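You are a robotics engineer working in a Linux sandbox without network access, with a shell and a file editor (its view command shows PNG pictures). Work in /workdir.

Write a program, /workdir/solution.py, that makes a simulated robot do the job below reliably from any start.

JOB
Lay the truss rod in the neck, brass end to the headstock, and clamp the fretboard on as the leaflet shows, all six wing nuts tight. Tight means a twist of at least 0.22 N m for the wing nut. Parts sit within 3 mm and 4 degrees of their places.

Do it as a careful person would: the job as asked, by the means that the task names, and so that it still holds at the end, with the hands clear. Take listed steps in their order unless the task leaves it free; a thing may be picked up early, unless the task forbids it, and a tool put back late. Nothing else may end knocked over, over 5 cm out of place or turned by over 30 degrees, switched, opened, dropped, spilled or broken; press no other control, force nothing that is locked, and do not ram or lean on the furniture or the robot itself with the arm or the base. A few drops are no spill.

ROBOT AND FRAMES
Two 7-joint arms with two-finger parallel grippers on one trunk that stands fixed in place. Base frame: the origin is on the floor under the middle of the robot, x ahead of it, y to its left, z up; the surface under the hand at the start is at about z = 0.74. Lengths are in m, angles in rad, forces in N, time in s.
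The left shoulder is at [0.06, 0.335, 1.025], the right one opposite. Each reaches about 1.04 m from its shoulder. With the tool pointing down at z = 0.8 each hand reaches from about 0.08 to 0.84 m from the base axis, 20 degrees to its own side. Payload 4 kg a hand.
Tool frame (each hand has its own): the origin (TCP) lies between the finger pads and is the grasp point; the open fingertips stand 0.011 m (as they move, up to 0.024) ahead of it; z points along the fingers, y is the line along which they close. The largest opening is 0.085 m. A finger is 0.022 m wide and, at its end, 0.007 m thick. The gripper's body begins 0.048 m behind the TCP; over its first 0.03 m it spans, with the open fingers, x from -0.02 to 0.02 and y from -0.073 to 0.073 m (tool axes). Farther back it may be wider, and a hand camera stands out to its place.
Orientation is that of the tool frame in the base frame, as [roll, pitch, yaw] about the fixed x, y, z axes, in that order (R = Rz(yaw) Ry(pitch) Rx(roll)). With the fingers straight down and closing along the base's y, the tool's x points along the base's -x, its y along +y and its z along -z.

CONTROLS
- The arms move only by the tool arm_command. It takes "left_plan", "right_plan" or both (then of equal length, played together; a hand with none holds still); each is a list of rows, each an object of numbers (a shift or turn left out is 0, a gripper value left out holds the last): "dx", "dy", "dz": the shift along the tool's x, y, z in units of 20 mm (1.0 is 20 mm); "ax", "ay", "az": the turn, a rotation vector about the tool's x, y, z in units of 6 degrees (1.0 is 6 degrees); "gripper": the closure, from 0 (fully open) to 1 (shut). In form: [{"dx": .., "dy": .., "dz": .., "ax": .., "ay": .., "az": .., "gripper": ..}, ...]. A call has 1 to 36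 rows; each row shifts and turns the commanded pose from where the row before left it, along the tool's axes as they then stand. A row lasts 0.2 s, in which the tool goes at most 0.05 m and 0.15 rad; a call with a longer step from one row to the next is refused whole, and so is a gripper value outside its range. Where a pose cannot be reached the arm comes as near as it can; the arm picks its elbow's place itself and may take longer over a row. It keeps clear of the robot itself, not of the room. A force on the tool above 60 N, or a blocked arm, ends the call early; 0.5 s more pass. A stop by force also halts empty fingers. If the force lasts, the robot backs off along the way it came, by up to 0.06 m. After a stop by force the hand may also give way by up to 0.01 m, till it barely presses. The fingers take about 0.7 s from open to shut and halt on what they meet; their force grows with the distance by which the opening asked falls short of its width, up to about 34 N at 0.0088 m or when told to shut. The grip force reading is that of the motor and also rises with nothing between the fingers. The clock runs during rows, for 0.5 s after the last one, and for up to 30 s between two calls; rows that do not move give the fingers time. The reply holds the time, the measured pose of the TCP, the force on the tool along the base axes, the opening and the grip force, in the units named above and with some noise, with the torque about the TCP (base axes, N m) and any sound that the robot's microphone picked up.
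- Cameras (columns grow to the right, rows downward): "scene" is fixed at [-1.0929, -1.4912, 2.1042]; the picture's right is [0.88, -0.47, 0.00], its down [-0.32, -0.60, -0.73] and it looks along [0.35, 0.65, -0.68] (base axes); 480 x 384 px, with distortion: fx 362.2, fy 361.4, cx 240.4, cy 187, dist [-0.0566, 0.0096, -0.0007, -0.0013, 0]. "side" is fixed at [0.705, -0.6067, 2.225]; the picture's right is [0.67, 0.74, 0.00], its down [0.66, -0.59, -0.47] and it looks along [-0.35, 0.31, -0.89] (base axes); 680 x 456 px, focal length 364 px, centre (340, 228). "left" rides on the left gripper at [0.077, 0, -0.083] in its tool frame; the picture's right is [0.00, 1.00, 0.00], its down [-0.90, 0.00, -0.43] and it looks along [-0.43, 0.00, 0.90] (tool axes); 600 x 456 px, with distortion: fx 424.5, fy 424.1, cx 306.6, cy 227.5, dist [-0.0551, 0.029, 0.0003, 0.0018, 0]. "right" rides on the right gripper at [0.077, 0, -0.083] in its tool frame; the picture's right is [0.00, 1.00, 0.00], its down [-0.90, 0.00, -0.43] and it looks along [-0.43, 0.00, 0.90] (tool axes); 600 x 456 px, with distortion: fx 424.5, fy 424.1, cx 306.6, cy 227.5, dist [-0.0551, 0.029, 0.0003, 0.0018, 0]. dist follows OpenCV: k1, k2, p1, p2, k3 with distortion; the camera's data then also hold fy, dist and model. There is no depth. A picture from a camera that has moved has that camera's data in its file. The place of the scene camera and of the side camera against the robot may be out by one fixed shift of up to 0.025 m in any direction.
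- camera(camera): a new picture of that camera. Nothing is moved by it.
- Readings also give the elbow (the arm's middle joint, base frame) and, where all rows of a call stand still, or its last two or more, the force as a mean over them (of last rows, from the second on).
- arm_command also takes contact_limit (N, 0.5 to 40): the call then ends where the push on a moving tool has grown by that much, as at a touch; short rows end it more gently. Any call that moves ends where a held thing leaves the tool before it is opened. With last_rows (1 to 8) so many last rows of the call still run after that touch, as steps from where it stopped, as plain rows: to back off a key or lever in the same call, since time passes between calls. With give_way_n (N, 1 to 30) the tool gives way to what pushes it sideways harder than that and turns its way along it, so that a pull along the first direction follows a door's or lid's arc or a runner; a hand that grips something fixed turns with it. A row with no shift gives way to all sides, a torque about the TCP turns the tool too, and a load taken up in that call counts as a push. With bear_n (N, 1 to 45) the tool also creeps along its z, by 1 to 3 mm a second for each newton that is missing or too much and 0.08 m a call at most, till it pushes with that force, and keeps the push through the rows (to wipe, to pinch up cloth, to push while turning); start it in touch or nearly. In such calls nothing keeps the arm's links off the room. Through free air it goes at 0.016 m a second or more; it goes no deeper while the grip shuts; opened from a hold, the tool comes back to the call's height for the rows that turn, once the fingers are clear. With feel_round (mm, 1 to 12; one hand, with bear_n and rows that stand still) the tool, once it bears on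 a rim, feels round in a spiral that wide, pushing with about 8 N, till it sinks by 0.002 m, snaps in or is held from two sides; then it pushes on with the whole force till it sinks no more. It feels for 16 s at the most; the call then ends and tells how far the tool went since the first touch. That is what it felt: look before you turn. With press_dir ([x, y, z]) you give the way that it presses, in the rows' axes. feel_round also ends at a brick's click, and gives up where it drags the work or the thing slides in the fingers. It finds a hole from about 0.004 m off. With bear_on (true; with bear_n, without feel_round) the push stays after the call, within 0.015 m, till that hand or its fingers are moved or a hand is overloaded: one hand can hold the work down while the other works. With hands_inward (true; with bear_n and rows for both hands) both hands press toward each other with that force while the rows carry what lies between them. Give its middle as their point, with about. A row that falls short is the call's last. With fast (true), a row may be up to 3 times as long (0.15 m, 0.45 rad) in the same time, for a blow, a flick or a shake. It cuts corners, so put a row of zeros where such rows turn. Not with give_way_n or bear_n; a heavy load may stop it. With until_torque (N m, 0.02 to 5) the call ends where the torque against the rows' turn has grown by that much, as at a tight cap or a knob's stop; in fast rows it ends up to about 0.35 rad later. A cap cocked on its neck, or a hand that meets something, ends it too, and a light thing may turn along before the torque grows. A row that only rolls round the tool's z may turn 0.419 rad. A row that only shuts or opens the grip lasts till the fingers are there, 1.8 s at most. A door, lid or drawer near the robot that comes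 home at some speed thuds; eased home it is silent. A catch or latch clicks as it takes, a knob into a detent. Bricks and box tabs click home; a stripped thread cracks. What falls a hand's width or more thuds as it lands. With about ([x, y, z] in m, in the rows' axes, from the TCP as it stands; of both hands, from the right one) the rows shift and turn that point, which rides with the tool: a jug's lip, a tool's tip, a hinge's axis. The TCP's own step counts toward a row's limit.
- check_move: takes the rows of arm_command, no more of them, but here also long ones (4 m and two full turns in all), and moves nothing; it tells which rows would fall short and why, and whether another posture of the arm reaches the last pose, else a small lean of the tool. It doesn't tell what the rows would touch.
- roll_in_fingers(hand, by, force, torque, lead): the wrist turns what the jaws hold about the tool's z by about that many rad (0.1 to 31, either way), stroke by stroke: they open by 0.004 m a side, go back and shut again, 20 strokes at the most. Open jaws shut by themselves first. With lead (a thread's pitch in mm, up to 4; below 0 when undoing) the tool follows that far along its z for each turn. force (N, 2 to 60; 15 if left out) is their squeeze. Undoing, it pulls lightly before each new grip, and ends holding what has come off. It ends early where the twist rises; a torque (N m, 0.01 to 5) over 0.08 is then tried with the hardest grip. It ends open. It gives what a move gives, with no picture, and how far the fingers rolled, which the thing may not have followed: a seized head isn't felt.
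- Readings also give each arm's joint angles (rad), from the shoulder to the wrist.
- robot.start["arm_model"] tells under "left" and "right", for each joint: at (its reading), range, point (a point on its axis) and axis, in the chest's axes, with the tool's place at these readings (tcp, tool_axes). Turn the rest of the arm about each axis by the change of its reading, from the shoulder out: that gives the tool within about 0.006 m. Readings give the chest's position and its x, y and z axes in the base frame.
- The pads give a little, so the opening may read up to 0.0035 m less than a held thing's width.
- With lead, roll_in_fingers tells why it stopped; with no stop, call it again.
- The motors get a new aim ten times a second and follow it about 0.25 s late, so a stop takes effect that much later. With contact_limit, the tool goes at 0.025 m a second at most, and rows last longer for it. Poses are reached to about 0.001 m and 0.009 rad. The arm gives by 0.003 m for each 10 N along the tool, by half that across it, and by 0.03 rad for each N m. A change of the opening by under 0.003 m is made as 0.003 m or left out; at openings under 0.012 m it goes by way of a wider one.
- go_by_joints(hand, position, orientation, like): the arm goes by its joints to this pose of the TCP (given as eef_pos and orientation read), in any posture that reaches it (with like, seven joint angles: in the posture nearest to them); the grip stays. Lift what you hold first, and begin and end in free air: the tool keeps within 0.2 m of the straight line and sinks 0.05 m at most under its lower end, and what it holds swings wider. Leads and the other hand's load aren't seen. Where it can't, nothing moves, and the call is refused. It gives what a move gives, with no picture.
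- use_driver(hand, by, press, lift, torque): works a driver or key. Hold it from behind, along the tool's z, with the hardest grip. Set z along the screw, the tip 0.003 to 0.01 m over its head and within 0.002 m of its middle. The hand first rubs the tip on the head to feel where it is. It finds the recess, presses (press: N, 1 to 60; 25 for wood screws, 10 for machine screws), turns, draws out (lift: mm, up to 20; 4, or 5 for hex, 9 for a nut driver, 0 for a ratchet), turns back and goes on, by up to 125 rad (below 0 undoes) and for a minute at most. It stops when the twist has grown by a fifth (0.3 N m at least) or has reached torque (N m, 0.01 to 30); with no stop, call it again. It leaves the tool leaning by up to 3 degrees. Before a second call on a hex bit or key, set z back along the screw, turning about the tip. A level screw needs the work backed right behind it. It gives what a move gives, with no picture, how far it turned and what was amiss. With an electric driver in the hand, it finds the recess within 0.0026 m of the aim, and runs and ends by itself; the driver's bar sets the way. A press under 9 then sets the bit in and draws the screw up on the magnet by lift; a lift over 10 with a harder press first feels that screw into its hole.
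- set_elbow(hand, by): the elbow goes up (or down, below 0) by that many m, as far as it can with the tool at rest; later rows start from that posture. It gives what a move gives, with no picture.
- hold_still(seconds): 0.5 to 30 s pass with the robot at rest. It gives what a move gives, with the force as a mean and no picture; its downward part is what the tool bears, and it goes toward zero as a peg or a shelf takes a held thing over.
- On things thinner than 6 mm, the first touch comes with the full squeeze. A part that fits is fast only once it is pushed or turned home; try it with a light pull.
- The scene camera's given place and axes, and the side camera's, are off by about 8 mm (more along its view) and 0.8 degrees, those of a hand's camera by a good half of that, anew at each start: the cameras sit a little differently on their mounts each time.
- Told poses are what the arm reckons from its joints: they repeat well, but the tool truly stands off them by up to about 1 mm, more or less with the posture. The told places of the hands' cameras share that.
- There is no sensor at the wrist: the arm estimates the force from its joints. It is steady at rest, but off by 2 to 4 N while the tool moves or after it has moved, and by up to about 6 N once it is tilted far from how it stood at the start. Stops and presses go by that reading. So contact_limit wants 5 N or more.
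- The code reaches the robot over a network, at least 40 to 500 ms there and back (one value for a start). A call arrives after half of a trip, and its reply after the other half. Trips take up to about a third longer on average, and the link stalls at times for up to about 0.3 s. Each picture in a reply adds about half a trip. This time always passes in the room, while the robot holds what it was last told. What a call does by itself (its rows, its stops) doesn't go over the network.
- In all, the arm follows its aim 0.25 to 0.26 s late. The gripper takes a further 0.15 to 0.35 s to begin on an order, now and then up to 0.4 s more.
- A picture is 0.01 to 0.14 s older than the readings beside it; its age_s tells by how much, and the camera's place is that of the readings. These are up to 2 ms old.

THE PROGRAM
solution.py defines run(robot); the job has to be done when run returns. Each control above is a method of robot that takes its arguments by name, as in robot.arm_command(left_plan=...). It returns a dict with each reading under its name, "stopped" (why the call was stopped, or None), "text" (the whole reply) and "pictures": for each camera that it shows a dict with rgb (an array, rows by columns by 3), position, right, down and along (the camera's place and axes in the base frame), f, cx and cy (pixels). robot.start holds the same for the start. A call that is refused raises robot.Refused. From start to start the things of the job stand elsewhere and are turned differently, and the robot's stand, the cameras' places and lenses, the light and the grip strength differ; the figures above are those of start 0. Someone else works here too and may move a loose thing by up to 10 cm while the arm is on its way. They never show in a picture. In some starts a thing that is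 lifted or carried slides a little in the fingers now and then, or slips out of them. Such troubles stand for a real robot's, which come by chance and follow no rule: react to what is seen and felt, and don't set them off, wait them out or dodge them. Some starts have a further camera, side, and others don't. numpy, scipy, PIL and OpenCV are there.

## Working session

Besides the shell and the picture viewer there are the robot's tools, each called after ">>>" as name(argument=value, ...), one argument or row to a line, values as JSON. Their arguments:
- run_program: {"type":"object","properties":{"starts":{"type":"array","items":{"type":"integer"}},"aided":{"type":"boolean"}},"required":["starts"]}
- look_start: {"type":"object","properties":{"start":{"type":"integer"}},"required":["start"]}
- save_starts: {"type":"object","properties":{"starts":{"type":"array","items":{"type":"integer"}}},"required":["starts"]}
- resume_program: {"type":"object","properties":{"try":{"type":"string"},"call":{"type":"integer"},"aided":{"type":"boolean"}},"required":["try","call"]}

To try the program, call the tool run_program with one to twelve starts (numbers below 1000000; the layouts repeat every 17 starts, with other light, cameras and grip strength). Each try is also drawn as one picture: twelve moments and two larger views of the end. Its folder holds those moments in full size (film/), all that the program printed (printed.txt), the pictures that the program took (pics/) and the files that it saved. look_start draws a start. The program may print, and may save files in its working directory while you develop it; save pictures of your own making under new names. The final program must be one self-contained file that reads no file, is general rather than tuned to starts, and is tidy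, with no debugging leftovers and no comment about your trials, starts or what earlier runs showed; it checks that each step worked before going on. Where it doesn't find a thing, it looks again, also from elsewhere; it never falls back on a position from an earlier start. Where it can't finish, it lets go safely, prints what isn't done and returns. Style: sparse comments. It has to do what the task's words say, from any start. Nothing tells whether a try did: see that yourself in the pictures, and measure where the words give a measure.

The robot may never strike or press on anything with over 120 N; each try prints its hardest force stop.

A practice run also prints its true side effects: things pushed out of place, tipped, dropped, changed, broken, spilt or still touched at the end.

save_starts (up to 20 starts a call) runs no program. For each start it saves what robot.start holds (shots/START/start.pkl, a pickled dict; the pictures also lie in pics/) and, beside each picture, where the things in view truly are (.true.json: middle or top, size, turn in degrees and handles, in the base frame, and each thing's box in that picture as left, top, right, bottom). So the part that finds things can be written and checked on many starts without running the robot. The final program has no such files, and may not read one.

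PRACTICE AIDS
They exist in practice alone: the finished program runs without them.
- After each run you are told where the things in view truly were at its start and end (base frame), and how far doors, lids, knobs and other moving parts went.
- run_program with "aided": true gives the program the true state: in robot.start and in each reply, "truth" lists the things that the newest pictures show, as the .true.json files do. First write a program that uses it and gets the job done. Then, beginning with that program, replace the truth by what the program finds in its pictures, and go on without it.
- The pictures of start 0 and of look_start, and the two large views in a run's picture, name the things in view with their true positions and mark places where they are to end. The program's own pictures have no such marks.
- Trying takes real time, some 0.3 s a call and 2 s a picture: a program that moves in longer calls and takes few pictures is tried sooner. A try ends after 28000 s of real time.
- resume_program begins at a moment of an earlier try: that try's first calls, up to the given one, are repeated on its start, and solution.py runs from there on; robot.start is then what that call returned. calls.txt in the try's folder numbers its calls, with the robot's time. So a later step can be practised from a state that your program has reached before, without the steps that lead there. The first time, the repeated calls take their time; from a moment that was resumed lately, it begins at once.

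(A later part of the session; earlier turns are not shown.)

```bash
cd /workdir; ls; ls src dev runs; wc -l src/*.py
```

```text
dev
pics
runs
shots
solution.py
src
start0
view
dev:
build.py
cal0.pkl
geo.py
lib0.py
m1.py
mont.py
rec.py
sol.py
t1.py
t2.py
t3.py
t4.py
t5.py
t6.py
t7.py
truths.py
zoom.py

runs:
002_start1
003_start0
004_start0
005_start0
006_start0
007_start0
008_start8
008_start9

src:
a_geometry.py
b_views.py
c_parts.py
d_find.py
e_arm.py
f_cell.py
  135 src/a_geometry.py
  238 src/b_views.py
   24 src/c_parts.py
   60 src/d_find.py
  145 src/e_arm.py
   51 src/f_cell.py
  653 total
```

```bash
cd /workdir; cat src/a_geometry.py src/b_views.py
```

```text
"""Lay a truss rod in a guitar neck and clamp the fretboard on. Lengths are in mm, angles in rad."""
import itertools
from collections import namedtuple

import cv2
import numpy as np
from scipy import ndimage
from scipy.spatial.transform import Rotation

X, Y, Z = np.eye(3)
DEG = np.pi / 180
DOWN = np.diag([-1.0, 1.0, -1.0])


class Trouble(Exception):
    """A step did not work."""


# ---------------------------------------------------------------- geometry

def rot(vector):
    return Rotation.from_rotvec(np.asarray(vector, float)).as_matrix()


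def rotvec(matrix):
    return Rotation.from_matrix(matrix[:3, :3]).as_rotvec()


def frame(position=(0, 0, 0), axes=np.eye(3)):
    pose = np.eye(4)
    pose[:3, :3], pose[:3, 3] = axes, position
    return pose


def flat(x, y, z, yaw):
    return frame((x, y, z), rot(Z * yaw))


def inv(pose):
    return frame(-pose[:3, :3].T @ pose[:3, 3], pose[:3, :3].T)


def carry(pose, points):
    return np.asarray(points, float) @ pose[:3, :3].T + pose[:3, 3]


def shifted(pose, shift):
    return frame(shift) @ pose


def nudged(pose, change):
    """The pose shifted and turned about its own origin, along the axes that it is given in."""
    return frame(pose[:3, 3] + change[:3], rot(change[3:]) @ pose[:3, :3])


def difference(pose, other):
    """The change by which other has to be nudged to become pose."""
    return np.r_[pose[:3, 3] - other[:3, 3], rotvec(pose[:3, :3] @ other[:3, :3].T)]


def heading(pose):
    return np.arctan2(pose[1, 0], pose[0, 0])


def wrap(angle, period=2 * np.pi):
    return (angle + period / 2) % period - period / 2


def norm(vectors):
    return np.linalg.norm(vectors, axis=-1)


def unit(vectors):
    vectors = np.asarray(vectors, float)
    return vectors / np.maximum(norm(vectors), 1e-9)[..., None]


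def angle_between(a, b):
    return np.arccos(np.clip(unit(a) @ unit(b), -1, 1))


def swing(a, b):
    """The least rotation that takes direction a to direction b."""
    return rot(unit(np.cross(a, b)) * angle_between(a, b))


class Box:
    def __init__(self, low, high, pose=np.eye(4)):
        low, high = np.minimum(low, high), np.maximum(low, high)
        self.half = (high - low) / 2
        self.pose = pose @ frame((low + high) / 2)

    def placed(self, pose):
        return Box(-self.half, self.half, pose @ self.pose)

    def distance(self, points):
        gap = np.abs(carry(inv(self.pose), points)) - self.half
        return norm(np.maximum(gap, 0)) + np.minimum(gap.max(-1), 0)

    def corners(self):
        return carry(self.pose, self.half * list(itertools.product((-1, 1), repeat=3)))

    def surface(self, step):
        ticks = [np.linspace(-h, h, int(2 * h / step) + 2) for h in self.half]
        grid = np.stack(np.meshgrid(*ticks), -1).reshape(-1, 3)
        return carry(self.pose, grid[(np.abs(grid) >= self.half - 1e-6).any(1)])

    def hides(self, eye, points, margin=0.0):
        to_box = inv(self.pose)
        start = carry(to_box, eye)
        way = carry(to_box, points) - start
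        way[np.abs(way) < 1e-9] = 1e-9
        a, b = (-self.half - margin - start) / way, (self.half + margin - start) / way
        enter, leave = np.minimum(a, b).max(1), np.maximum(a, b).min(1)
        return (enter < leave) & (enter < 1) & (leave > 0)


def fingertip(opening):
    """How far the fingertips stand ahead of the TCP."""
    return 24 - 0.93 * (57.15 - np.sqrt(57.15 ** 2 - (opening / 2 - 5) ** 2))


def finger_boxes(opening):
    tip, side = fingertip(opening), opening / 2
    boxes = []
    for s in (-1, 1):
        boxes += [Box((-11, s * side, tip - 38), (11, s * (side + 7), tip)),
                  Box((-8, s * (side + 6), tip - 42), (8, s * (side + 14), tip - 12)),
                  Box((-14, s * side, tip - 56), (14, s * (side + 22), tip - 40)),
                  Box((-20, s * side, tip - 85), (20, s * (side + 36), tip - 54))]
    return boxes


HAND_BODY = [Box((-22, -48, -80), (22, 48, -48)), Box((-42, -48, -310), (42, 48, -76)),
             Box((30, -28, -125), (108, 28, -68))]


# ---------------------------------------------------------------- pictures and edge fitting

MOUNT = frame((77, 0, -83), Rotation.from_euler("zy", (90, -25.5), degrees=True).as_matrix())

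# Colour changes across an edge, in a picture that is balanced so that the bench is (1, 1, 1).
DARKER = np.array([-1, -1, -1]) / 3
LESS_RED = np.array([-1.0, 1, 0])
LESS_BLUE = np.array([1.0, 0, -1])
LESS_YELLOW = np.array([0, -1.0, 1])
ANY = np.zeros(3)


class View:
    """A hand camera's picture. Its place follows the arm's calibration."""

    def __init__(self, arm, picture):
        self.arm, self.opening, self.rgb = arm, arm.opening, picture["rgb"]
        axes = np.array([picture["right"], picture["down"], picture["along"]], float).T
        self.told = frame(np.array(picture["position"]) * 1000, rot(rotvec(axes))) @ inv(MOUNT)
        self.focal = np.array([picture["f"], picture.get("fy", picture["f"])])
        self.centre = np.array([picture["cx"], picture["cy"]])
        self.lens = np.array(picture.get("dist", np.zeros(5)), float)
        self.size = np.array(self.rgb.shape[1::-1])
        self.fix = np.eye(4)

    @property
    def tool(self):
        return self.arm.base @ self.told @ self.fix

    @property
    def camera(self):
        return self.tool @ self.arm.mount

    @property
    def image(self):
        return self.rgb.astype(np.float32) / self.arm.bench_colour

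    def pixels(self, local):
        k1, k2, p1, p2, k3 = self.lens
        x, y = np.clip(local[..., :2] / np.maximum(local[..., 2:], 1), -2, 2).T
        r2 = x * x + y * y
        gain = 1 + r2 * (k1 + r2 * (k2 + r2 * k3))
        bent = np.array([x * gain + 2 * p1 * x * y + p2 * (r2 + 2 * x * x),
                         y * gain + 2 * p2 * x * y + p1 * (r2 + 2 * y * y)]).T
        return bent * self.focal + self.centre

    def project(self, points):
        return self.pixels(carry(inv(self.camera), points))

    def sees(self, points, blockers=(), border=4, fingers=True):
        uv = self.project(points)
        free = ((uv > border) & (uv < self.size - 1 - border)).all(-1)
        if fingers:
            blockers = [*blockers, *(box.placed(self.tool) for box in finger_boxes(self.opening))]
        for box in blockers:
            free[free] = ~box.hides(self.camera[:3, 3], points[free], 1.2)
        return free

    def free_mask(self):
        """1 where the picture shows something other than the hand's own fingers."""
        mask = np.zeros(self.rgb.shape[:2], np.float32)
        mask[2:-2, 2:-2] = 1
        for box in finger_boxes(self.opening):
            corners = self.pixels(carry(inv(self.arm.mount), Box(-box.half - 3, box.half + 3, box.pose).corners()))
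            cv2.fillConvexPoly(mask, cv2.convexHull(np.int32(corners)), 0)
        return mask


def sample(image, uv):
    uv = uv.astype(np.float32)
    return cv2.remap(image, uv[..., 0], uv[..., 1], cv2.INTER_LINEAR, borderMode=cv2.BORDER_REPLICATE)


# Points on edges: the face's normal, the normal of the face beyond the edge, the colour change
# from the one to the other, and whether the edge counts only where it is an outline.
Edges = namedtuple("Edges", "point along face beyond colour outline")


def edges_at(points, along, face, beyond, colour, outline):
    columns = [np.broadcast_to(np.asarray(c, float), points.shape) for c in (along, face, beyond, colour)]
    return Edges(points, *columns, np.full(len(points), outline))


def line(a, b, face, beyond, colour, step=6.0, outline=False):
    a, b = np.array(a, float), np.array(b, float)
    count = max(2, int(norm(b - a) / step))
    points = a + (b - a) * ((np.arange(count) + 0.5) / count)[:, None]
    return edges_at(points, unit(b - a), face, beyond, colour, outline)


def ring(centre, radius, colour, hole=False, count=16, face=Z, outline=False):
    angles = np.arange(count) * 2 * np.pi / count
    out = np.c_[np.cos(angles), np.sin(angles), 0 * angles]
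    return edges_at(np.add(centre, out * radius), np.cross(Z, out), face, -out if hole else out, colour, outline)


def polygon(corners, z, colour, step=6.0, face=Z, outline=False):
    """The rim of a level face whose corners run anticlockwise."""
    ends = [np.array([x, y, z], float) for x, y in corners]
    return join(*(line(a + unit(b - a) * 2, b - unit(b - a) * 2, face, unit(np.cross(b - a, Z)), colour, step, outline)
                  for a, b in zip(ends, ends[1:] + ends[:1])))


def rectangle(x0, x1, half):
    return [(x0, -half), (x1, -half), (x1, half), (x0, half)]


def flanks(eye, foot, length, radius, colour, step=2.0):
    """The two outlines of an upright cylinder as seen from eye."""
    way = (eye - foot) * (1, 1, 0)
    cosine = min(radius / max(norm(way), 1e-6), 0.99)
    outs = [unit(way) * cosine + s * np.cross(Z, unit(way)) * np.sqrt(1 - cosine ** 2) for s in (-1, 1)]
    return join(*(line(foot + out * radius, foot + out * radius + Z * length, unit(way), out, colour, step)
                  for out in outs))


def join(*parts):
    return Edges(*(np.concatenate(column) for column in zip(*parts)))


def pick(edges, keep):
    return Edges(*(column[keep] for column in edges))


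class Trace:
    """How strongly a picture shows a shape's edges near where a pose puts them. Without a pose the shape is the hand's."""

    def __init__(self, view, shape, pose, reach, blockers=()):
        self.view = view
        placed = view.tool if pose is None else pose
        eye = carry(inv(placed), view.camera[:3, 3])
        edges = shape(eye) if callable(shape) else shape
        sight = unit(eye - edges.point)
        front, behind = (sight * edges.face).sum(1), (sight * edges.beyond).sum(1)
        keep = np.where(edges.outline, front * behind < 0, front > 0.1)
        keep &= view.sees(carry(placed, edges.point), blockers, fingers=pose is not None)
        edges, front, behind = pick(edges, keep), front[keep], behind[keep]
        self.edges, self.points = edges, edges.point
        if not len(self.points):
            return
        self.uv = view.project(carry(placed, edges.point))
        along = unit(view.project(carry(placed, edges.point + edges.along * 0.1)) - self.uv)
        outward = np.where((front > 0)[:, None], edges.beyond, edges.face)
        out = view.project(carry(placed, edges.point + outward * 0.1)) - self.uv
        self.across = along[:, ::-1] * (1, -1)
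        self.across *= np.sign((self.across * out).sum(1))[:, None]
        self.offsets = np.arange(-2 * int(reach + 3), 2 * int(reach + 3) + 1) / 2
        image = view.image
        spots = self.uv[:, None] + self.across[:, None] * self.offsets[:, None]
        profile = sum(sample(image, spots + along[:, None] * k) for k in (-1, 0, 1)) / 3
        slope = 2 * ndimage.gaussian_filter1d(profile, 1.6, axis=1, order=1)
        signed = (slope * edges.colour[:, None]).sum(2)
        strength = np.where(edges.colour.any(1)[:, None], signed, norm(slope) / 1.7)
        self.strength = np.maximum(strength, 0)
        self.level = ndimage.gaussian_filter1d(profile.mean(2), 4, axis=1) + 0.25
        self.settle(reach)

    def settle(self, reach):
        """Take the clearest edge near each point."""
        s = self.strength
        peak = np.zeros(s.shape, bool)
        peak[:, 2:-2] = (s[:, 2:-2] >= s[:, 1:-3]) & (s[:, 2:-2] > s[:, 3:-1])
        worth = s * peak * np.exp(-0.7 * (self.offsets / reach) ** 2) * (np.abs(self.offsets) <= reach)
        rows, best = np.arange(len(s)), np.clip(worth.argmax(1), 1, s.shape[1] - 2)
        a, b, c = s[rows, best - 1], s[rows, best], s[rows, best + 1]
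        self.found = self.offsets[best] + np.clip(0.25 * (c - a) / np.maximum(2 * b - a - c, 1e-9), -0.25, 0.25)
        self.weight = np.clip((b / self.level[rows, best] - 0.008) / 0.03, 0, 1) * (worth.max(1) > 0)

    def travel(self, pose):
        """How far across their edges the points move in the picture if the shape has this pose."""
        uv = self.view.project(carry(self.view.tool if pose is None else pose, self.points))
        return ((uv - self.uv) * self.across).sum(1)

    def misses(self, pose):
        return self.travel(pose) - self.found

    def agreement(self, pose, within=1.2):
        return (np.abs(self.misses(pose)) < within) * np.minimum(2 * self.weight, 1)


def traces(views, shape, pose, reach, blockers=()):
    made = (Trace(view, shape, pose, reach, blockers) for view in views)
    return [trace for trace in made if len(trace.points)]


def solve(misses, weights, spread, scale, start=None, rounds=4):
    """Robust least squares for parameters that are expected within spread of zero."""
    spread = np.asarray(spread, float)
    x = np.zeros(len(spread)) if start is None else start / np.maximum(spread, 1e-12)
    for _ in range(rounds):
        r = misses(x * spread)
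        slopes = np.array([(misses((x + 1e-3 * e) * spread) - r) / 1e-3 if s else 0 * r
                           for e, s in zip(np.eye(len(x)), spread)]).T
        step = np.zeros(len(x))
        for _ in range(4):
            w = 0.5 * weights / (1 + ((r + slopes @ step) / scale) ** 2)
            step = np.linalg.solve(slopes.T @ (w[:, None] * slopes) + np.eye(len(x)), -slopes.T @ (w * r) - x)
        x += step
    return x * spread


def search(views, shape, pose, span, blockers=()):
    """The best pose on a grid of level shifts and turns; span gives their extent along, across and round."""
    distance = min(norm(view.camera[:3, 3] - pose[:3, 3]) for view in views)
    pixel = distance / views[0].focal[0]
    found = traces(views, shape, pose, 4, blockers)
    if not found:
        return pose
    lever = max(norm(trace.points[:, :2]).max() for trace in found)
    extent = np.array([span[0], span[1], span[2] * lever])
    found = traces(views, shape, pose, min(norm(extent) / pixel + 2, 70), blockers)
    moves = [np.r_[pose[:3, 0], 0, 0, 0], np.r_[pose[:3, 1], 0, 0, 0], np.r_[0, 0, 0, Z / lever]]
    step = max(1.5 * pixel, extent.max() / 10)
    grid = np.array(list(itertools.product(*(np.arange(-(e // step), e // step + 1) * step for e in extent))))
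    score = np.zeros(len(grid))
    for trace in found:
        slopes = np.array([trace.travel(nudged(pose, move)) for move in moves])
        seen = np.minimum(trace.strength / trace.level / 0.06, 1)
        seen = ndimage.gaussian_filter1d(ndimage.maximum_filter1d(seen, 1 + 2 * int(step / pixel), axis=1), 1.5, axis=1)
        index = np.clip(np.round(2 * (grid @ slopes - trace.offsets[0])), 0, seen.shape[1] - 1).astype(int)
        score += seen[np.arange(len(seen)), index].sum(1)
    return nudged(pose, grid[np.argmax(score * (1 - 0.02 * norm(grid) / extent.max()))] @ moves)


def refine(views, shape, pose, spread, blockers=(), reaches=(5, 3, 2)):
    """Fit a pose to the edges. Returns it with the share of the edges in view that agree."""
    change, found = np.zeros(6), []
    for reach in reaches:
        found = traces(views, shape, nudged(pose, change), reach, blockers)
        if not found:
            return pose, 0.0
        change = solve(lambda c: np.concatenate([t.misses(nudged(pose, c)) for t in found]),
                       np.concatenate([t.weight for t in found]), spread, reach / 4, change, 2)
    pose = nudged(pose, change)
    agree = np.concatenate([t.agreement(pose) for t in found])
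    return pose, agree.sum() / max(len(agree), 20)
```

```bash
cd /workdir; cat src/c_parts.py src/d_find.py src/e_arm.py src/f_cell.py
```

```text
# ---------------------------------------------------------------- the parts
# A part's frame lies in the middle of its top face, with x along it (toward the headstock) and z up.

NECK_TOP = 47.5
PIN_HOLES = np.array([(-195.0, 12, 0), (195, -12, 0)])
CHANNEL = (-203.6, 222.8, 3.6)
STUD_TOP = 53.5
STUDS = np.array([(x, y, STUD_TOP) for x in (-150, 0, 150) for y in (48, -48)], float)
TAPER = [(-235, -28.3), (235, -21), (235, 21), (-235, 28.3)]

NECK = join(polygon(rectangle(*CHANNEL)[::-1], 0, DARKER, 5),
            *(line((x, -2.2, 0), (x, 2.2, 0), Z, X * s, DARKER, 1) for x, s in ((CHANNEL[0], 1), (CHANNEL[1], -1))),
            *(ring(hole, 2.8, DARKER, hole=True, count=24) for hole in PIN_HOLES),
            pick(*(lambda e: (e, e.point[:, 0] < 234))(polygon(TAPER, 0, LESS_RED, 8, outline=True))))

FINGERS = join(*(part for s in (-1, 1) for part in (
    line((11, s * 43.9, -24), (11, s * 43.9, 4), X, -s * Y, DARKER, 2),
    line((11, s * 49, -24), (11, s * 49, -3), X, s * Y, DARKER, 2),
    line((11, s * 44.8, -26.4), (11, s * 48.2, -26.4), X, -Z, DARKER, 0.7),
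    line((10, s * 43.5, 8.7), (10, s * 48, 8.7), X, Z, -DARKER, 0.7),
    line((-5, s * 42.5, 10.8), (5, s * 42.5, 10.8), -s * Y, Z, -DARKER, 1.5),
    line((-11, s * 42.5, -18), (-11, s * 42.5, 4), -s * Y, -X, -DARKER, 2))))


# ---------------------------------------------------------------- finding things

class Map:
    """Views laid flat on a level plane, with colours as logarithms against the bench's."""

    def __init__(self, views, z, low=(200, -800), high=(1020, 800), step=2.0):
        self.z, self.step, self.low = z, step, np.array(low, float)
        xs, ys = np.meshgrid(np.arange(low[0], high[0], step), np.arange(low[1], high[1], step), indexing="ij")
        points = np.c_[xs.ravel(), ys.ravel(), np.full(xs.size, z)]
        self.rgb, best = np.ones((*xs.shape, 3), np.float32), np.zeros(xs.shape)
        for view in views:
            uv = view.project(points).reshape(*xs.shape, 2)
            eye = view.camera[:3, 3]
            worth = (sample(view.free_mask(), uv) > 0.99) * ((eye[2] - z) / norm(points - eye) ** 3).reshape(xs.shape)
            blur = 0.4 * step * view.focal[0] / (eye[2] - z)
            self.rgb[worth > best] = sample(cv2.GaussianBlur(view.image, (0, 0), blur), uv)[worth > best]
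            best = np.maximum(best, worth)
        self.seen = best > 0
        r, g, b = np.log(self.rgb + 0.015).transpose(2, 0, 1)
        self.red, self.yellow, self.light = r - g, g - b, g

    def place(self, row, column, yaw=0.0):
        return flat(*(self.low + self.step * np.array([row, column])), self.z, yaw)

    def match(self, likeness, outline, yaws, band=8.0, count=1, apart=20.0):
        """The best places for an outline that is like that inside and unlike it in a band around, with their scores."""
        signed = (likeness * self.seen).astype(np.float32)
        half = int((norm(np.array(outline)).max() + band) / self.step) + 2
        best, turn = np.full(signed.shape, -np.inf), np.zeros(signed.shape)
        for yaw in yaws:
            corners = (np.array(outline) @ rot(Z * yaw)[:2, :2].T / self.step + half)[:, ::-1]
            inside = cv2.fillPoly(np.zeros((2 * half + 1,) * 2, np.uint8), [np.int32(corners * 16)], 1, shift=4)
            around = (cv2.distanceTransform(1 - inside, cv2.DIST_L2, 3) <= band / self.step) - inside
            score = cv2.filter2D(signed, -1, np.float32(inside / inside.sum() - 0.5 * around / around.sum()),
                                 borderType=cv2.BORDER_CONSTANT)
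            turn[score > best] = yaw
            best = np.maximum(best, score)
        found = []
        for _ in range(count):
            row, column = np.unravel_index(best.argmax(), best.shape)
            found.append((self.place(row, column, turn[row, column]), float(best[row, column])))
            cv2.circle(best, (int(column), int(row)), int(apart / self.step), -1.0, -1)
        return found


def ramp(values, none, full):
    return np.clip((values - none) / (full - none), 0, 1)


def neck_like(m):
    return ramp(m.red, 0.1, 0.18) * ramp(m.red, 0.5, 0.4) * ramp(m.light, -0.85, -0.6) * ramp(m.yellow, -0.02, 0.04)


def find_jig(views, bench):
    m = Map(views, bench + NECK_TOP)
    body = [(-235, -28), (235, -21), (275, -36), (375, -36), (375, 36), (275, 36), (235, 21), (-235, 28)]
    pose, score = m.match(neck_like(m), body, np.pi / 2 + np.arange(-12, 12.1, 1.5) * DEG)[0]
    return pose if score > 0.3 else None


# ---------------------------------------------------------------- the arms

UPPER_ARM, FOREARM, WRIST = 420.8, 314.3, 309.5
OPEN = 85.0


def hand_axes(camera_side, lean=0.0, toward=None):
    """Fingers down with the camera on the side of that heading, then leaning toward a heading (the same if left out)."""
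    toward = camera_side if toward is None else toward
    return rot(np.array([np.sin(toward), -np.cos(toward), 0]) * lean) @ rot(Z * (camera_side + np.pi)) @ DOWN


def lean_of(pose):
    return angle_between(pose[:3, 2], -Z)


class Arm:
    def __init__(self, cell, name):
        self.cell, self.name = cell, name
        self.side = 1 if name == "left" else -1
        self.shoulder = np.array([60.0, 335 * self.side, 1025])
        self.base, self.mount = np.eye(4), MOUNT
        self.bench_colour = np.float32([165, 146, 117])
        self.offset, self.offsets = np.zeros(3), []
        self.told_aim = self.told
        self.closure = 1 - min(self.opening / OPEN, 1)

    def reading(self, what):
        return np.array(self.cell.readings[f"{self.name}_{what}"], float)

    @property
    def told(self):
        return frame(self.reading("eef_pos") * 1000, Rotation.from_euler("xyz", self.reading("orientation")).as_matrix())

    @property
    def to_world(self):
        return self.base @ frame(self.offset)

    @property
    def tool(self):
        return self.to_world @ self.told

    @property
    def aim(self):
        return self.to_world @ self.told_aim

    @property
    def opening(self):
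        return float(self.reading("width")) * 1000

    @property
    def force(self):
        return self.reading("ft_force")

    def bearing(self, point):
        return np.arctan2(*(point - self.shoulder)[1::-1])

    def level_heading(self, pose):
        return heading(swing(pose[:3, 2], -Z) @ pose[:3, :3])

    def twist(self, pose):
        """About where the last joint stands in this pose."""
        return wrap(-self.side * (self.level_heading(pose) - self.bearing(pose[:3, 3] - WRIST * pose[:3, 2])))

    def stretch(self, pose):
        return norm(pose[:3, 3] - WRIST * pose[:3, 2] - self.shoulder)

    def reaches(self, pose, limit=720.0):
        wrist = pose[:3, 3] - WRIST * pose[:3, 2]
        span = norm(wrist - self.shoulder)
        if not 290 < span < limit or wrist[0] < 190 or wrist[2] < 850 or abs(self.twist(pose)) > 2.75:
            return False
        along = unit(wrist - self.shoulder)
        part = (UPPER_ARM ** 2 - FOREARM ** 2 + span ** 2) / (2 * span)
        elbow = self.shoulder + along * part + unit(Z - along * along[2]) * np.sqrt(UPPER_ARM ** 2 - part ** 2)
        return angle_between(wrist - elbow, pose[:3, 2]) < 1.9

    def play(self, poses, closures=None, **options):
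        """Send poses as rows. Returns why the motion ended early, or None."""
        for first in range(0, len(poses), 36):
            rows, before = [], self.aim
            for k, pose in enumerate(poses[first:first + 36], first):
                step, before = inv(before) @ pose, pose
                values = np.r_[step[:3, 3] / 20, rotvec(step) / (6 * DEG)]
                rows.append(dict(zip(("dx", "dy", "dz", "ax", "ay", "az"), values.tolist())))
                if closures is not None and closures[k] != self.closure:
                    self.closure = rows[-1]["gripper"] = closures[k]
            stopped = self.cell.call("arm_command", **{f"{self.name}_plan": rows}, **options)
            self.told_aim = inv(self.to_world) @ before
            lag = difference(self.told, self.told_aim)
            if stopped or "bear_n" in options or norm(lag[:3]) > 8 or norm(lag[3:]) > 4 * DEG:
                self.told_aim = self.told
                if stopped or "bear_n" not in options:
                    return stopped or "the arm fell short"
        return None

    def line(self, start, goal, step=40.0, turn=0.13):
        """Poses along a straight, eased way. The hand turns the way round that its last joint allows."""
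        twist = self.twist(start)
        if np.array_equal(start, self.aim):
            joint = self.reading("joint angles")[6]
            twist = joint + wrap(twist - joint) if abs(twist) > 2.4 else twist
        bearings = [self.bearing(pose[:3, 3] - WRIST * pose[:3, 2]) for pose in (start, goal)]
        first = self.level_heading(start)
        spin = wrap(bearings[1] - bearings[0]) - self.side * (self.twist(goal) - twist)
        leans = [rotvec(swing(-Z, pose[:3, 2])) for pose in (start, goal)]
        rows = max(norm(goal[:3, 3] - start[:3, 3]) / step, (abs(spin) + norm(leans[1] - leans[0])) / turn)
        pace = np.ones(max(int(np.ceil(rows)), 1))
        pace = np.r_[0.5, pace, 0.5] if rows > 1.5 else pace
        return [frame(start[:3, 3] + (goal[:3, 3] - start[:3, 3]) * s,
                      rot(leans[0] + (leans[1] - leans[0]) * s) @ hand_axes(first + spin * s))
                for s in np.cumsum(pace) / pace.sum()]

    def route(self, goals, **pace):
        poses = [self.aim]
        for goal in goals:
            poses += self.line(poses[-1], goal, **pace)
        return poses[1:]

    def move(self, *goals, opening=None, **pace):
        """Through free air."""
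        poses = self.route(goals, **pace)
        stopped = self.play(poses, None if opening is None else [1 - opening / OPEN] * len(poses))
        if stopped:
            raise Trouble(f"the {self.name} hand was stopped on its way: {stopped}")
        self.told_aim = nudged(self.told_aim, 0.25 * difference(self.told, self.told_aim))

    def look(self):
        picture = self.cell.picture(self.name)
        view = View(self, picture)
        self.offsets.append(view.told[:3, 3] - self.told[:3, 3])
        if len(self.offsets) < 16:
            self.offset = np.mean(self.offsets, 0)
        return view

    def view_poses(self, target, distance, twists, slants):
        """Poses in reach from which the camera looks at target; a slant of 0 is straight down."""
        target = np.asarray(target, float)
        for slant, twist in itertools.product(slants, twists):
            axes = hand_axes(self.bearing(target) - self.side * twist, 25.5 * DEG - slant)
            pose = frame(target - axes @ (MOUNT[:3, 3] + MOUNT[:3, 2] * distance), axes)
            if self.reaches(pose):
                yield pose


# ---------------------------------------------------------------- the work cell

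class Cell:
    def __init__(self, robot):
        self.robot, self.readings, self.report = robot, dict(robot.start), ""
        self.left, self.right = Arm(self, "left"), Arm(self, "right")
        self.arms = (self.left, self.right)
        self.bench = 740.0
        self.jig = None
        self.overview = []

    def call(self, control, **arguments):
        try:
            reply = getattr(self.robot, control)(**arguments)
        except self.robot.Refused as refusal:
            raise Trouble(f"{control} was refused: {refusal}") from refusal
        self.readings.update(reply)
        self.report = reply["text"]
        return reply["stopped"]

    def picture(self, camera):
        return self.robot.camera(camera=camera)["pictures"][camera]

    def park(self, arm):
        rest = frame((330, 500 * arm.side, 1080), hand_axes(0.3 * arm.side))
        if norm(arm.aim[:3, 3] - rest[:3, 3]) > 20:
            arm.move(shifted(arm.aim, Z * max(0, 930 - arm.aim[2, 3])), rest)

    def survey(self):
        self.overview = []
        for arm in self.arms:
            for x in (690, 400):
                arm.move(next(arm.view_poses((x, 300 * arm.side, self.bench), 530, (0,), (0,))), opening=OPEN)
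                self.overview.append(arm.look())
            self.park(arm)

    def calibration_views(self, arm):
        ends = carry(self.jig, [(-190, 0, 0), (205, 0, 0)])
        spots = [p for p in np.linspace(*ends, 20) if norm((p - arm.shoulder)[:2]) < 630] or [ends[int(arm.side > 0)]]
        outer, inner = (spots[-1], spots[0]) if arm is self.left else (spots[0], spots[-1])
        views = []
        for target, distance, twist, slant in ((outer, 200, 1.7, 0.45), (inner, 230, 1.2, 0.2), (inner, 200, 0, 0),
                                               (outer, 330, 0, 0.45), (outer, 200, -0.6, 0.1), (outer, 220, -1.8, 0.45)):
            for pose in arm.view_poses(target, distance, (twist, twist / 2), (slant, 0.2, 0)):
                arm.move(shifted(pose, Z * max(0, 890 - pose[2, 3])))
                views.append(arm.look())
                break
        self.park(arm)
        return views
```

```bash
cd /workdir; cat dev/build.py dev/rec.py dev/m1.py dev/t7.py dev/mont.py dev/zoom.py; ls runs/008_start8 runs/008_start8/pics | head -50; cat runs/008_start8/printed.txt | head -40
```

```text
import glob,sys
s=''.join(open(f).read() for f in sorted(glob.glob('/workdir/src/*.py')))
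open('/workdir/dev/sol.py','w').write(s)
if len(sys.argv)>1:
    if sys.argv[1]!='final': s+='\n\n'+''.join(open('/workdir/dev/'+a).read() for a in sys.argv[1:])
    open('/workdir/solution.py','w').write(s)
import pickle
np.set_printoptions(precision=2,suppress=True,linewidth=200)
def dump(name,views,**kw):
    pickle.dump(dict(views=[dict({k:x for k,x in v.__dict__.items() if k not in('arm','rgb')},png=cv2.imencode('.png',v.rgb)[1],arm=v.arm.name) for v in views],
      arms={v.arm.name:dict(base=v.arm.base,mount=v.arm.mount,bench_colour=v.arm.bench_colour) for v in views},**kw),open(name+'.pkl','wb'))
def run(robot):
    c=Cell(robot); c.survey()
    c.jig=find_jig(c.overview,c.bench); print('jig',c.jig[:3,3],heading(c.jig)/DEG)
    L=c.calibration_views(c.left); R=c.calibration_views(c.right)
    print(len(L),len(R),c.left.offset,c.right.offset,np.std(c.left.offsets,0),np.std(c.right.offsets,0),c.readings['left_joint angles'],c.readings['right_joint angles'])
    dump('survey',c.overview,jig=c.jig); dump('cal',L+R,jig=c.jig)
import sys,pickle,glob; sys.path.insert(0,'dev')
from sol import *
np.set_printoptions(precision=2,suppress=True,linewidth=200)
st=pickle.load(open('shots/0/start.pkl','rb'))
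class A: pass
def jac(m,q):
    R=np.eye(3);t=np.zeros(3);out=[]
    for i in range(7):
        a=unit(m['axis'][i]);c=np.array(m['point'][i])*1000
        out.append((R@a,R@c+t+np.array(st['chest position'])*1000))
        Ri=rot(a*(q[i]-m['at'][i])); t=R@(c-Ri@c)+t;R=R@Ri
    return out
for h,pre in (('left','L'),('right','R')):
  for mode in ('rigid','joints'):
    a=A(); a.opening=85;a.base=np.eye(4);a.mount=MOUNT;a.bench_colour=np.float32([165,146,117])
    rs=[pickle.load(open(f,'rb')) for f in sorted(glob.glob(f'runs/005_start0/{pre}*.pkl'))]
    vs=[View(a,r['pictures'][h]) for r in rs]
    J=[jac(st['arm_model'][h],r[h+'_joint angles']) for r in rs]
    jig0=flat(557,105,787.5,np.pi/2)
    cal=pickle.load(open('dev/cal0.pkl','rb'))[h,'cam']; 
    x=np.r_[MOUNT[:3,:3]@cal[:3]*1000,MOUNT[:3,:3]@cal[3:],np.zeros(13)]
    def put(x):
        a.mount=nudged(MOUNT,x[:6])
        for v,j in zip(vs,J):
            d=sum(dq*np.r_[np.cross(ax,v.told[:3,3]-c),ax] for dq,(ax,c) in zip(x[12:],j))
            v.fix=inv(v.told)@nudged(v.told,d)
        return nudged(jig0,x[6:12])
    for reach in (8,4,2,2):
        jig=put(x)
        T=traces(vs,NECK,jig,reach); F=traces(vs[:6],FINGERS,None,reach)
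        def miss(x):
            j=put(x); return np.concatenate([t.misses(j) for t in T]+[t.misses(None) for t in F])
        w=np.concatenate([t.weight for t in T]+[t.weight*1e-3 for t in F])
        x=solve(miss,w,[6]*3+[.01]*3+[10,10,10,.002,.002,.02]+[.002*(mode=='joints')]*7,reach/4,x,2)
    jig=put(x)
    r=np.concatenate([t.misses(jig)[t.weight>.5] for t in T])
    print(h,mode,'mount',x[:3],x[3:6]/DEG,'jig',x[6:9],x[9:12]/DEG,'dq',x[12:]*1000,'med',np.median(np.abs(r)))
    def groups(TT,pose):
        G={}
        for t in TT:
            m=t.misses(pose); sc=norm(carry(t.view.tool if pose is None else pose,t.points)-t.view.camera[:3,3])/424
            for p,b,c,mm,w in zip(t.points,t.edges.beyond,t.edges.colour,m*sc,t.weight):
                if pose is None: k=(tuple(np.round(b)),round(p[1]/1.0) if abs(b[2])<.5 else (round(p[2]),np.sign(p[1])))
                else: k=('hole' if min(norm(PIN_HOLES-p))<3 else 'ch' if c[2] else 'out',round(p[0]/150),tuple(np.round(b).astype(int).tolist()) if not(min(norm(PIN_HOLES-p))<3 and np.abs(b).max()<.9) else 0)
                if w>.5:G.setdefault(k,[]).append(-mm)
        print('  ',{str(k).replace('np.float64','').replace(' ',''):round(float(np.median(v)),2) for k,v in sorted(G.items(),key=str) if len(v)>5})
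    if mode=='joints': groups(T,jig); groups(F,None)
import sys,cv2,numpy as np
def mont(files,out,cols=2,scale=1.0):
    ims=[cv2.imread(f) for f in files]
    ims=[cv2.resize(i,None,fx=scale,fy=scale,interpolation=cv2.INTER_CUBIC if scale>1 else cv2.INTER_AREA) for i in ims]
    h=max(i.shape[0] for i in ims); w=max(i.shape[1] for i in ims)
    rows=(len(ims)+cols-1)//cols
    M=np.zeros((rows*h,cols*w,3),np.uint8)
    for k,i in enumerate(ims):
        r,c=divmod(k,cols); M[r*h:r*h+i.shape[0],c*w:c*w+i.shape[1]]=i
        cv2.putText(M,'/'.join(files[k].split('/')[-3:]),(c*w+3,r*h+12),0,0.4,(0,255,255),1)
    cv2.imwrite(out,M)
if __name__=='__main__':
    mont(sys.argv[4:],sys.argv[1],int(sys.argv[2]),float(sys.argv[3]))
import sys,cv2,numpy as np
# zoom.py out scale half file:x:y ...
out=sys.argv[1]; s=int(sys.argv[2]); h=int(sys.argv[3]); T=[]
for a in sys.argv[4:]:
    f,x,y=a.split(':'); x=int(x);y=int(y)
    im=cv2.copyMakeBorder(cv2.imread(f),h,h,h,h,0)
    c=cv2.resize(im[y:y+2*h,x:x+2*h],None,fx=s,fy=s,interpolation=cv2.INTER_CUBIC)
    cv2.putText(c,a.split('/')[-1],(3,12),0,0.4,(0,255,255),1); T.append(c)
n=max(1,1700//(2*h*s))
while len(T)%n and len(T)>n: T.append(T[0]*0)
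cv2.imwrite(out,np.vstack([np.hstack(T[i:i+n]) for i in range(0,len(T),n)]))
runs/008_start8:
cal.pkl
calls.txt
film
film.png
pics
printed.txt
solution.py
survey.pkl

runs/008_start8/pics:
000_left.json
000_left.png
000_right.json
000_right.png
000_scene.json
000_scene.png
000_side.json
000_side.png
003_left.json
003_left.png
005_left.json
005_left.png
010_right.json
010_right.png
012_right.json
012_right.png
016_left.json
016_left.png
019_left.json
019_left.png
022_left.json
022_left.png
024_left.json
024_left.png
027_left.json
027_left.png
029_left.json
029_left.png
034_right.json
034_right.png
036_right.json
036_right.png
039_right.json
039_right.png
041_right.json
041_right.png
044_right.json
044_right.png
046_right.json
jig [552.  204.  787.5] 89.99999999999999
6 6 [-1.05 -0.03 -0.  ] [-0.85 -1.98  0.19] [0.26 0.35 0.3 ] [0.28 0.24 0.22] [0.12, 0.005, 0.703, 1.749, -0.009, 1.388, 0.281] [0.077, 0.003, 0.649, 1.747, -0.003, 1.389, 0.271]
```

View /workdir/start0/pics/000_side.png

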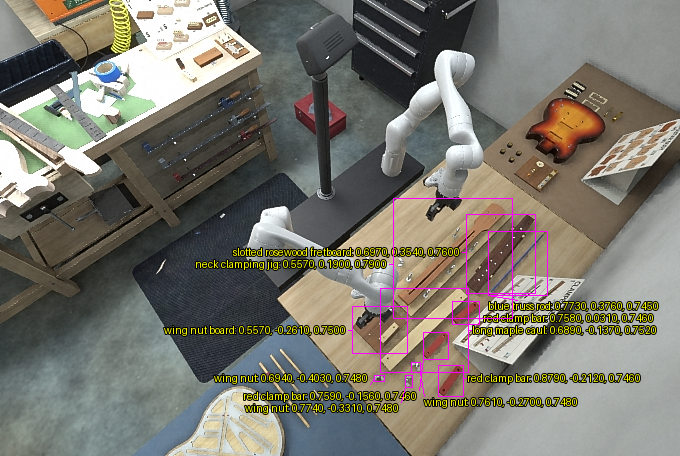

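```bash
cd /workdir; python3 dev/mont.py view/a.png 2 1.0 runs/008_start8/pics/003_left.png runs/008_start8/pics/005_left.png runs/008_start8/pics/010_right.png runs/008_start8/pics/012_right.png; python3 dev/mont.py view/b.png 4 0.7 $(ls runs/008_start8/pics/0{16,19,22,24,27,29,34,36,39,41,44,46}_*.png)
```

```text
(no output)
```

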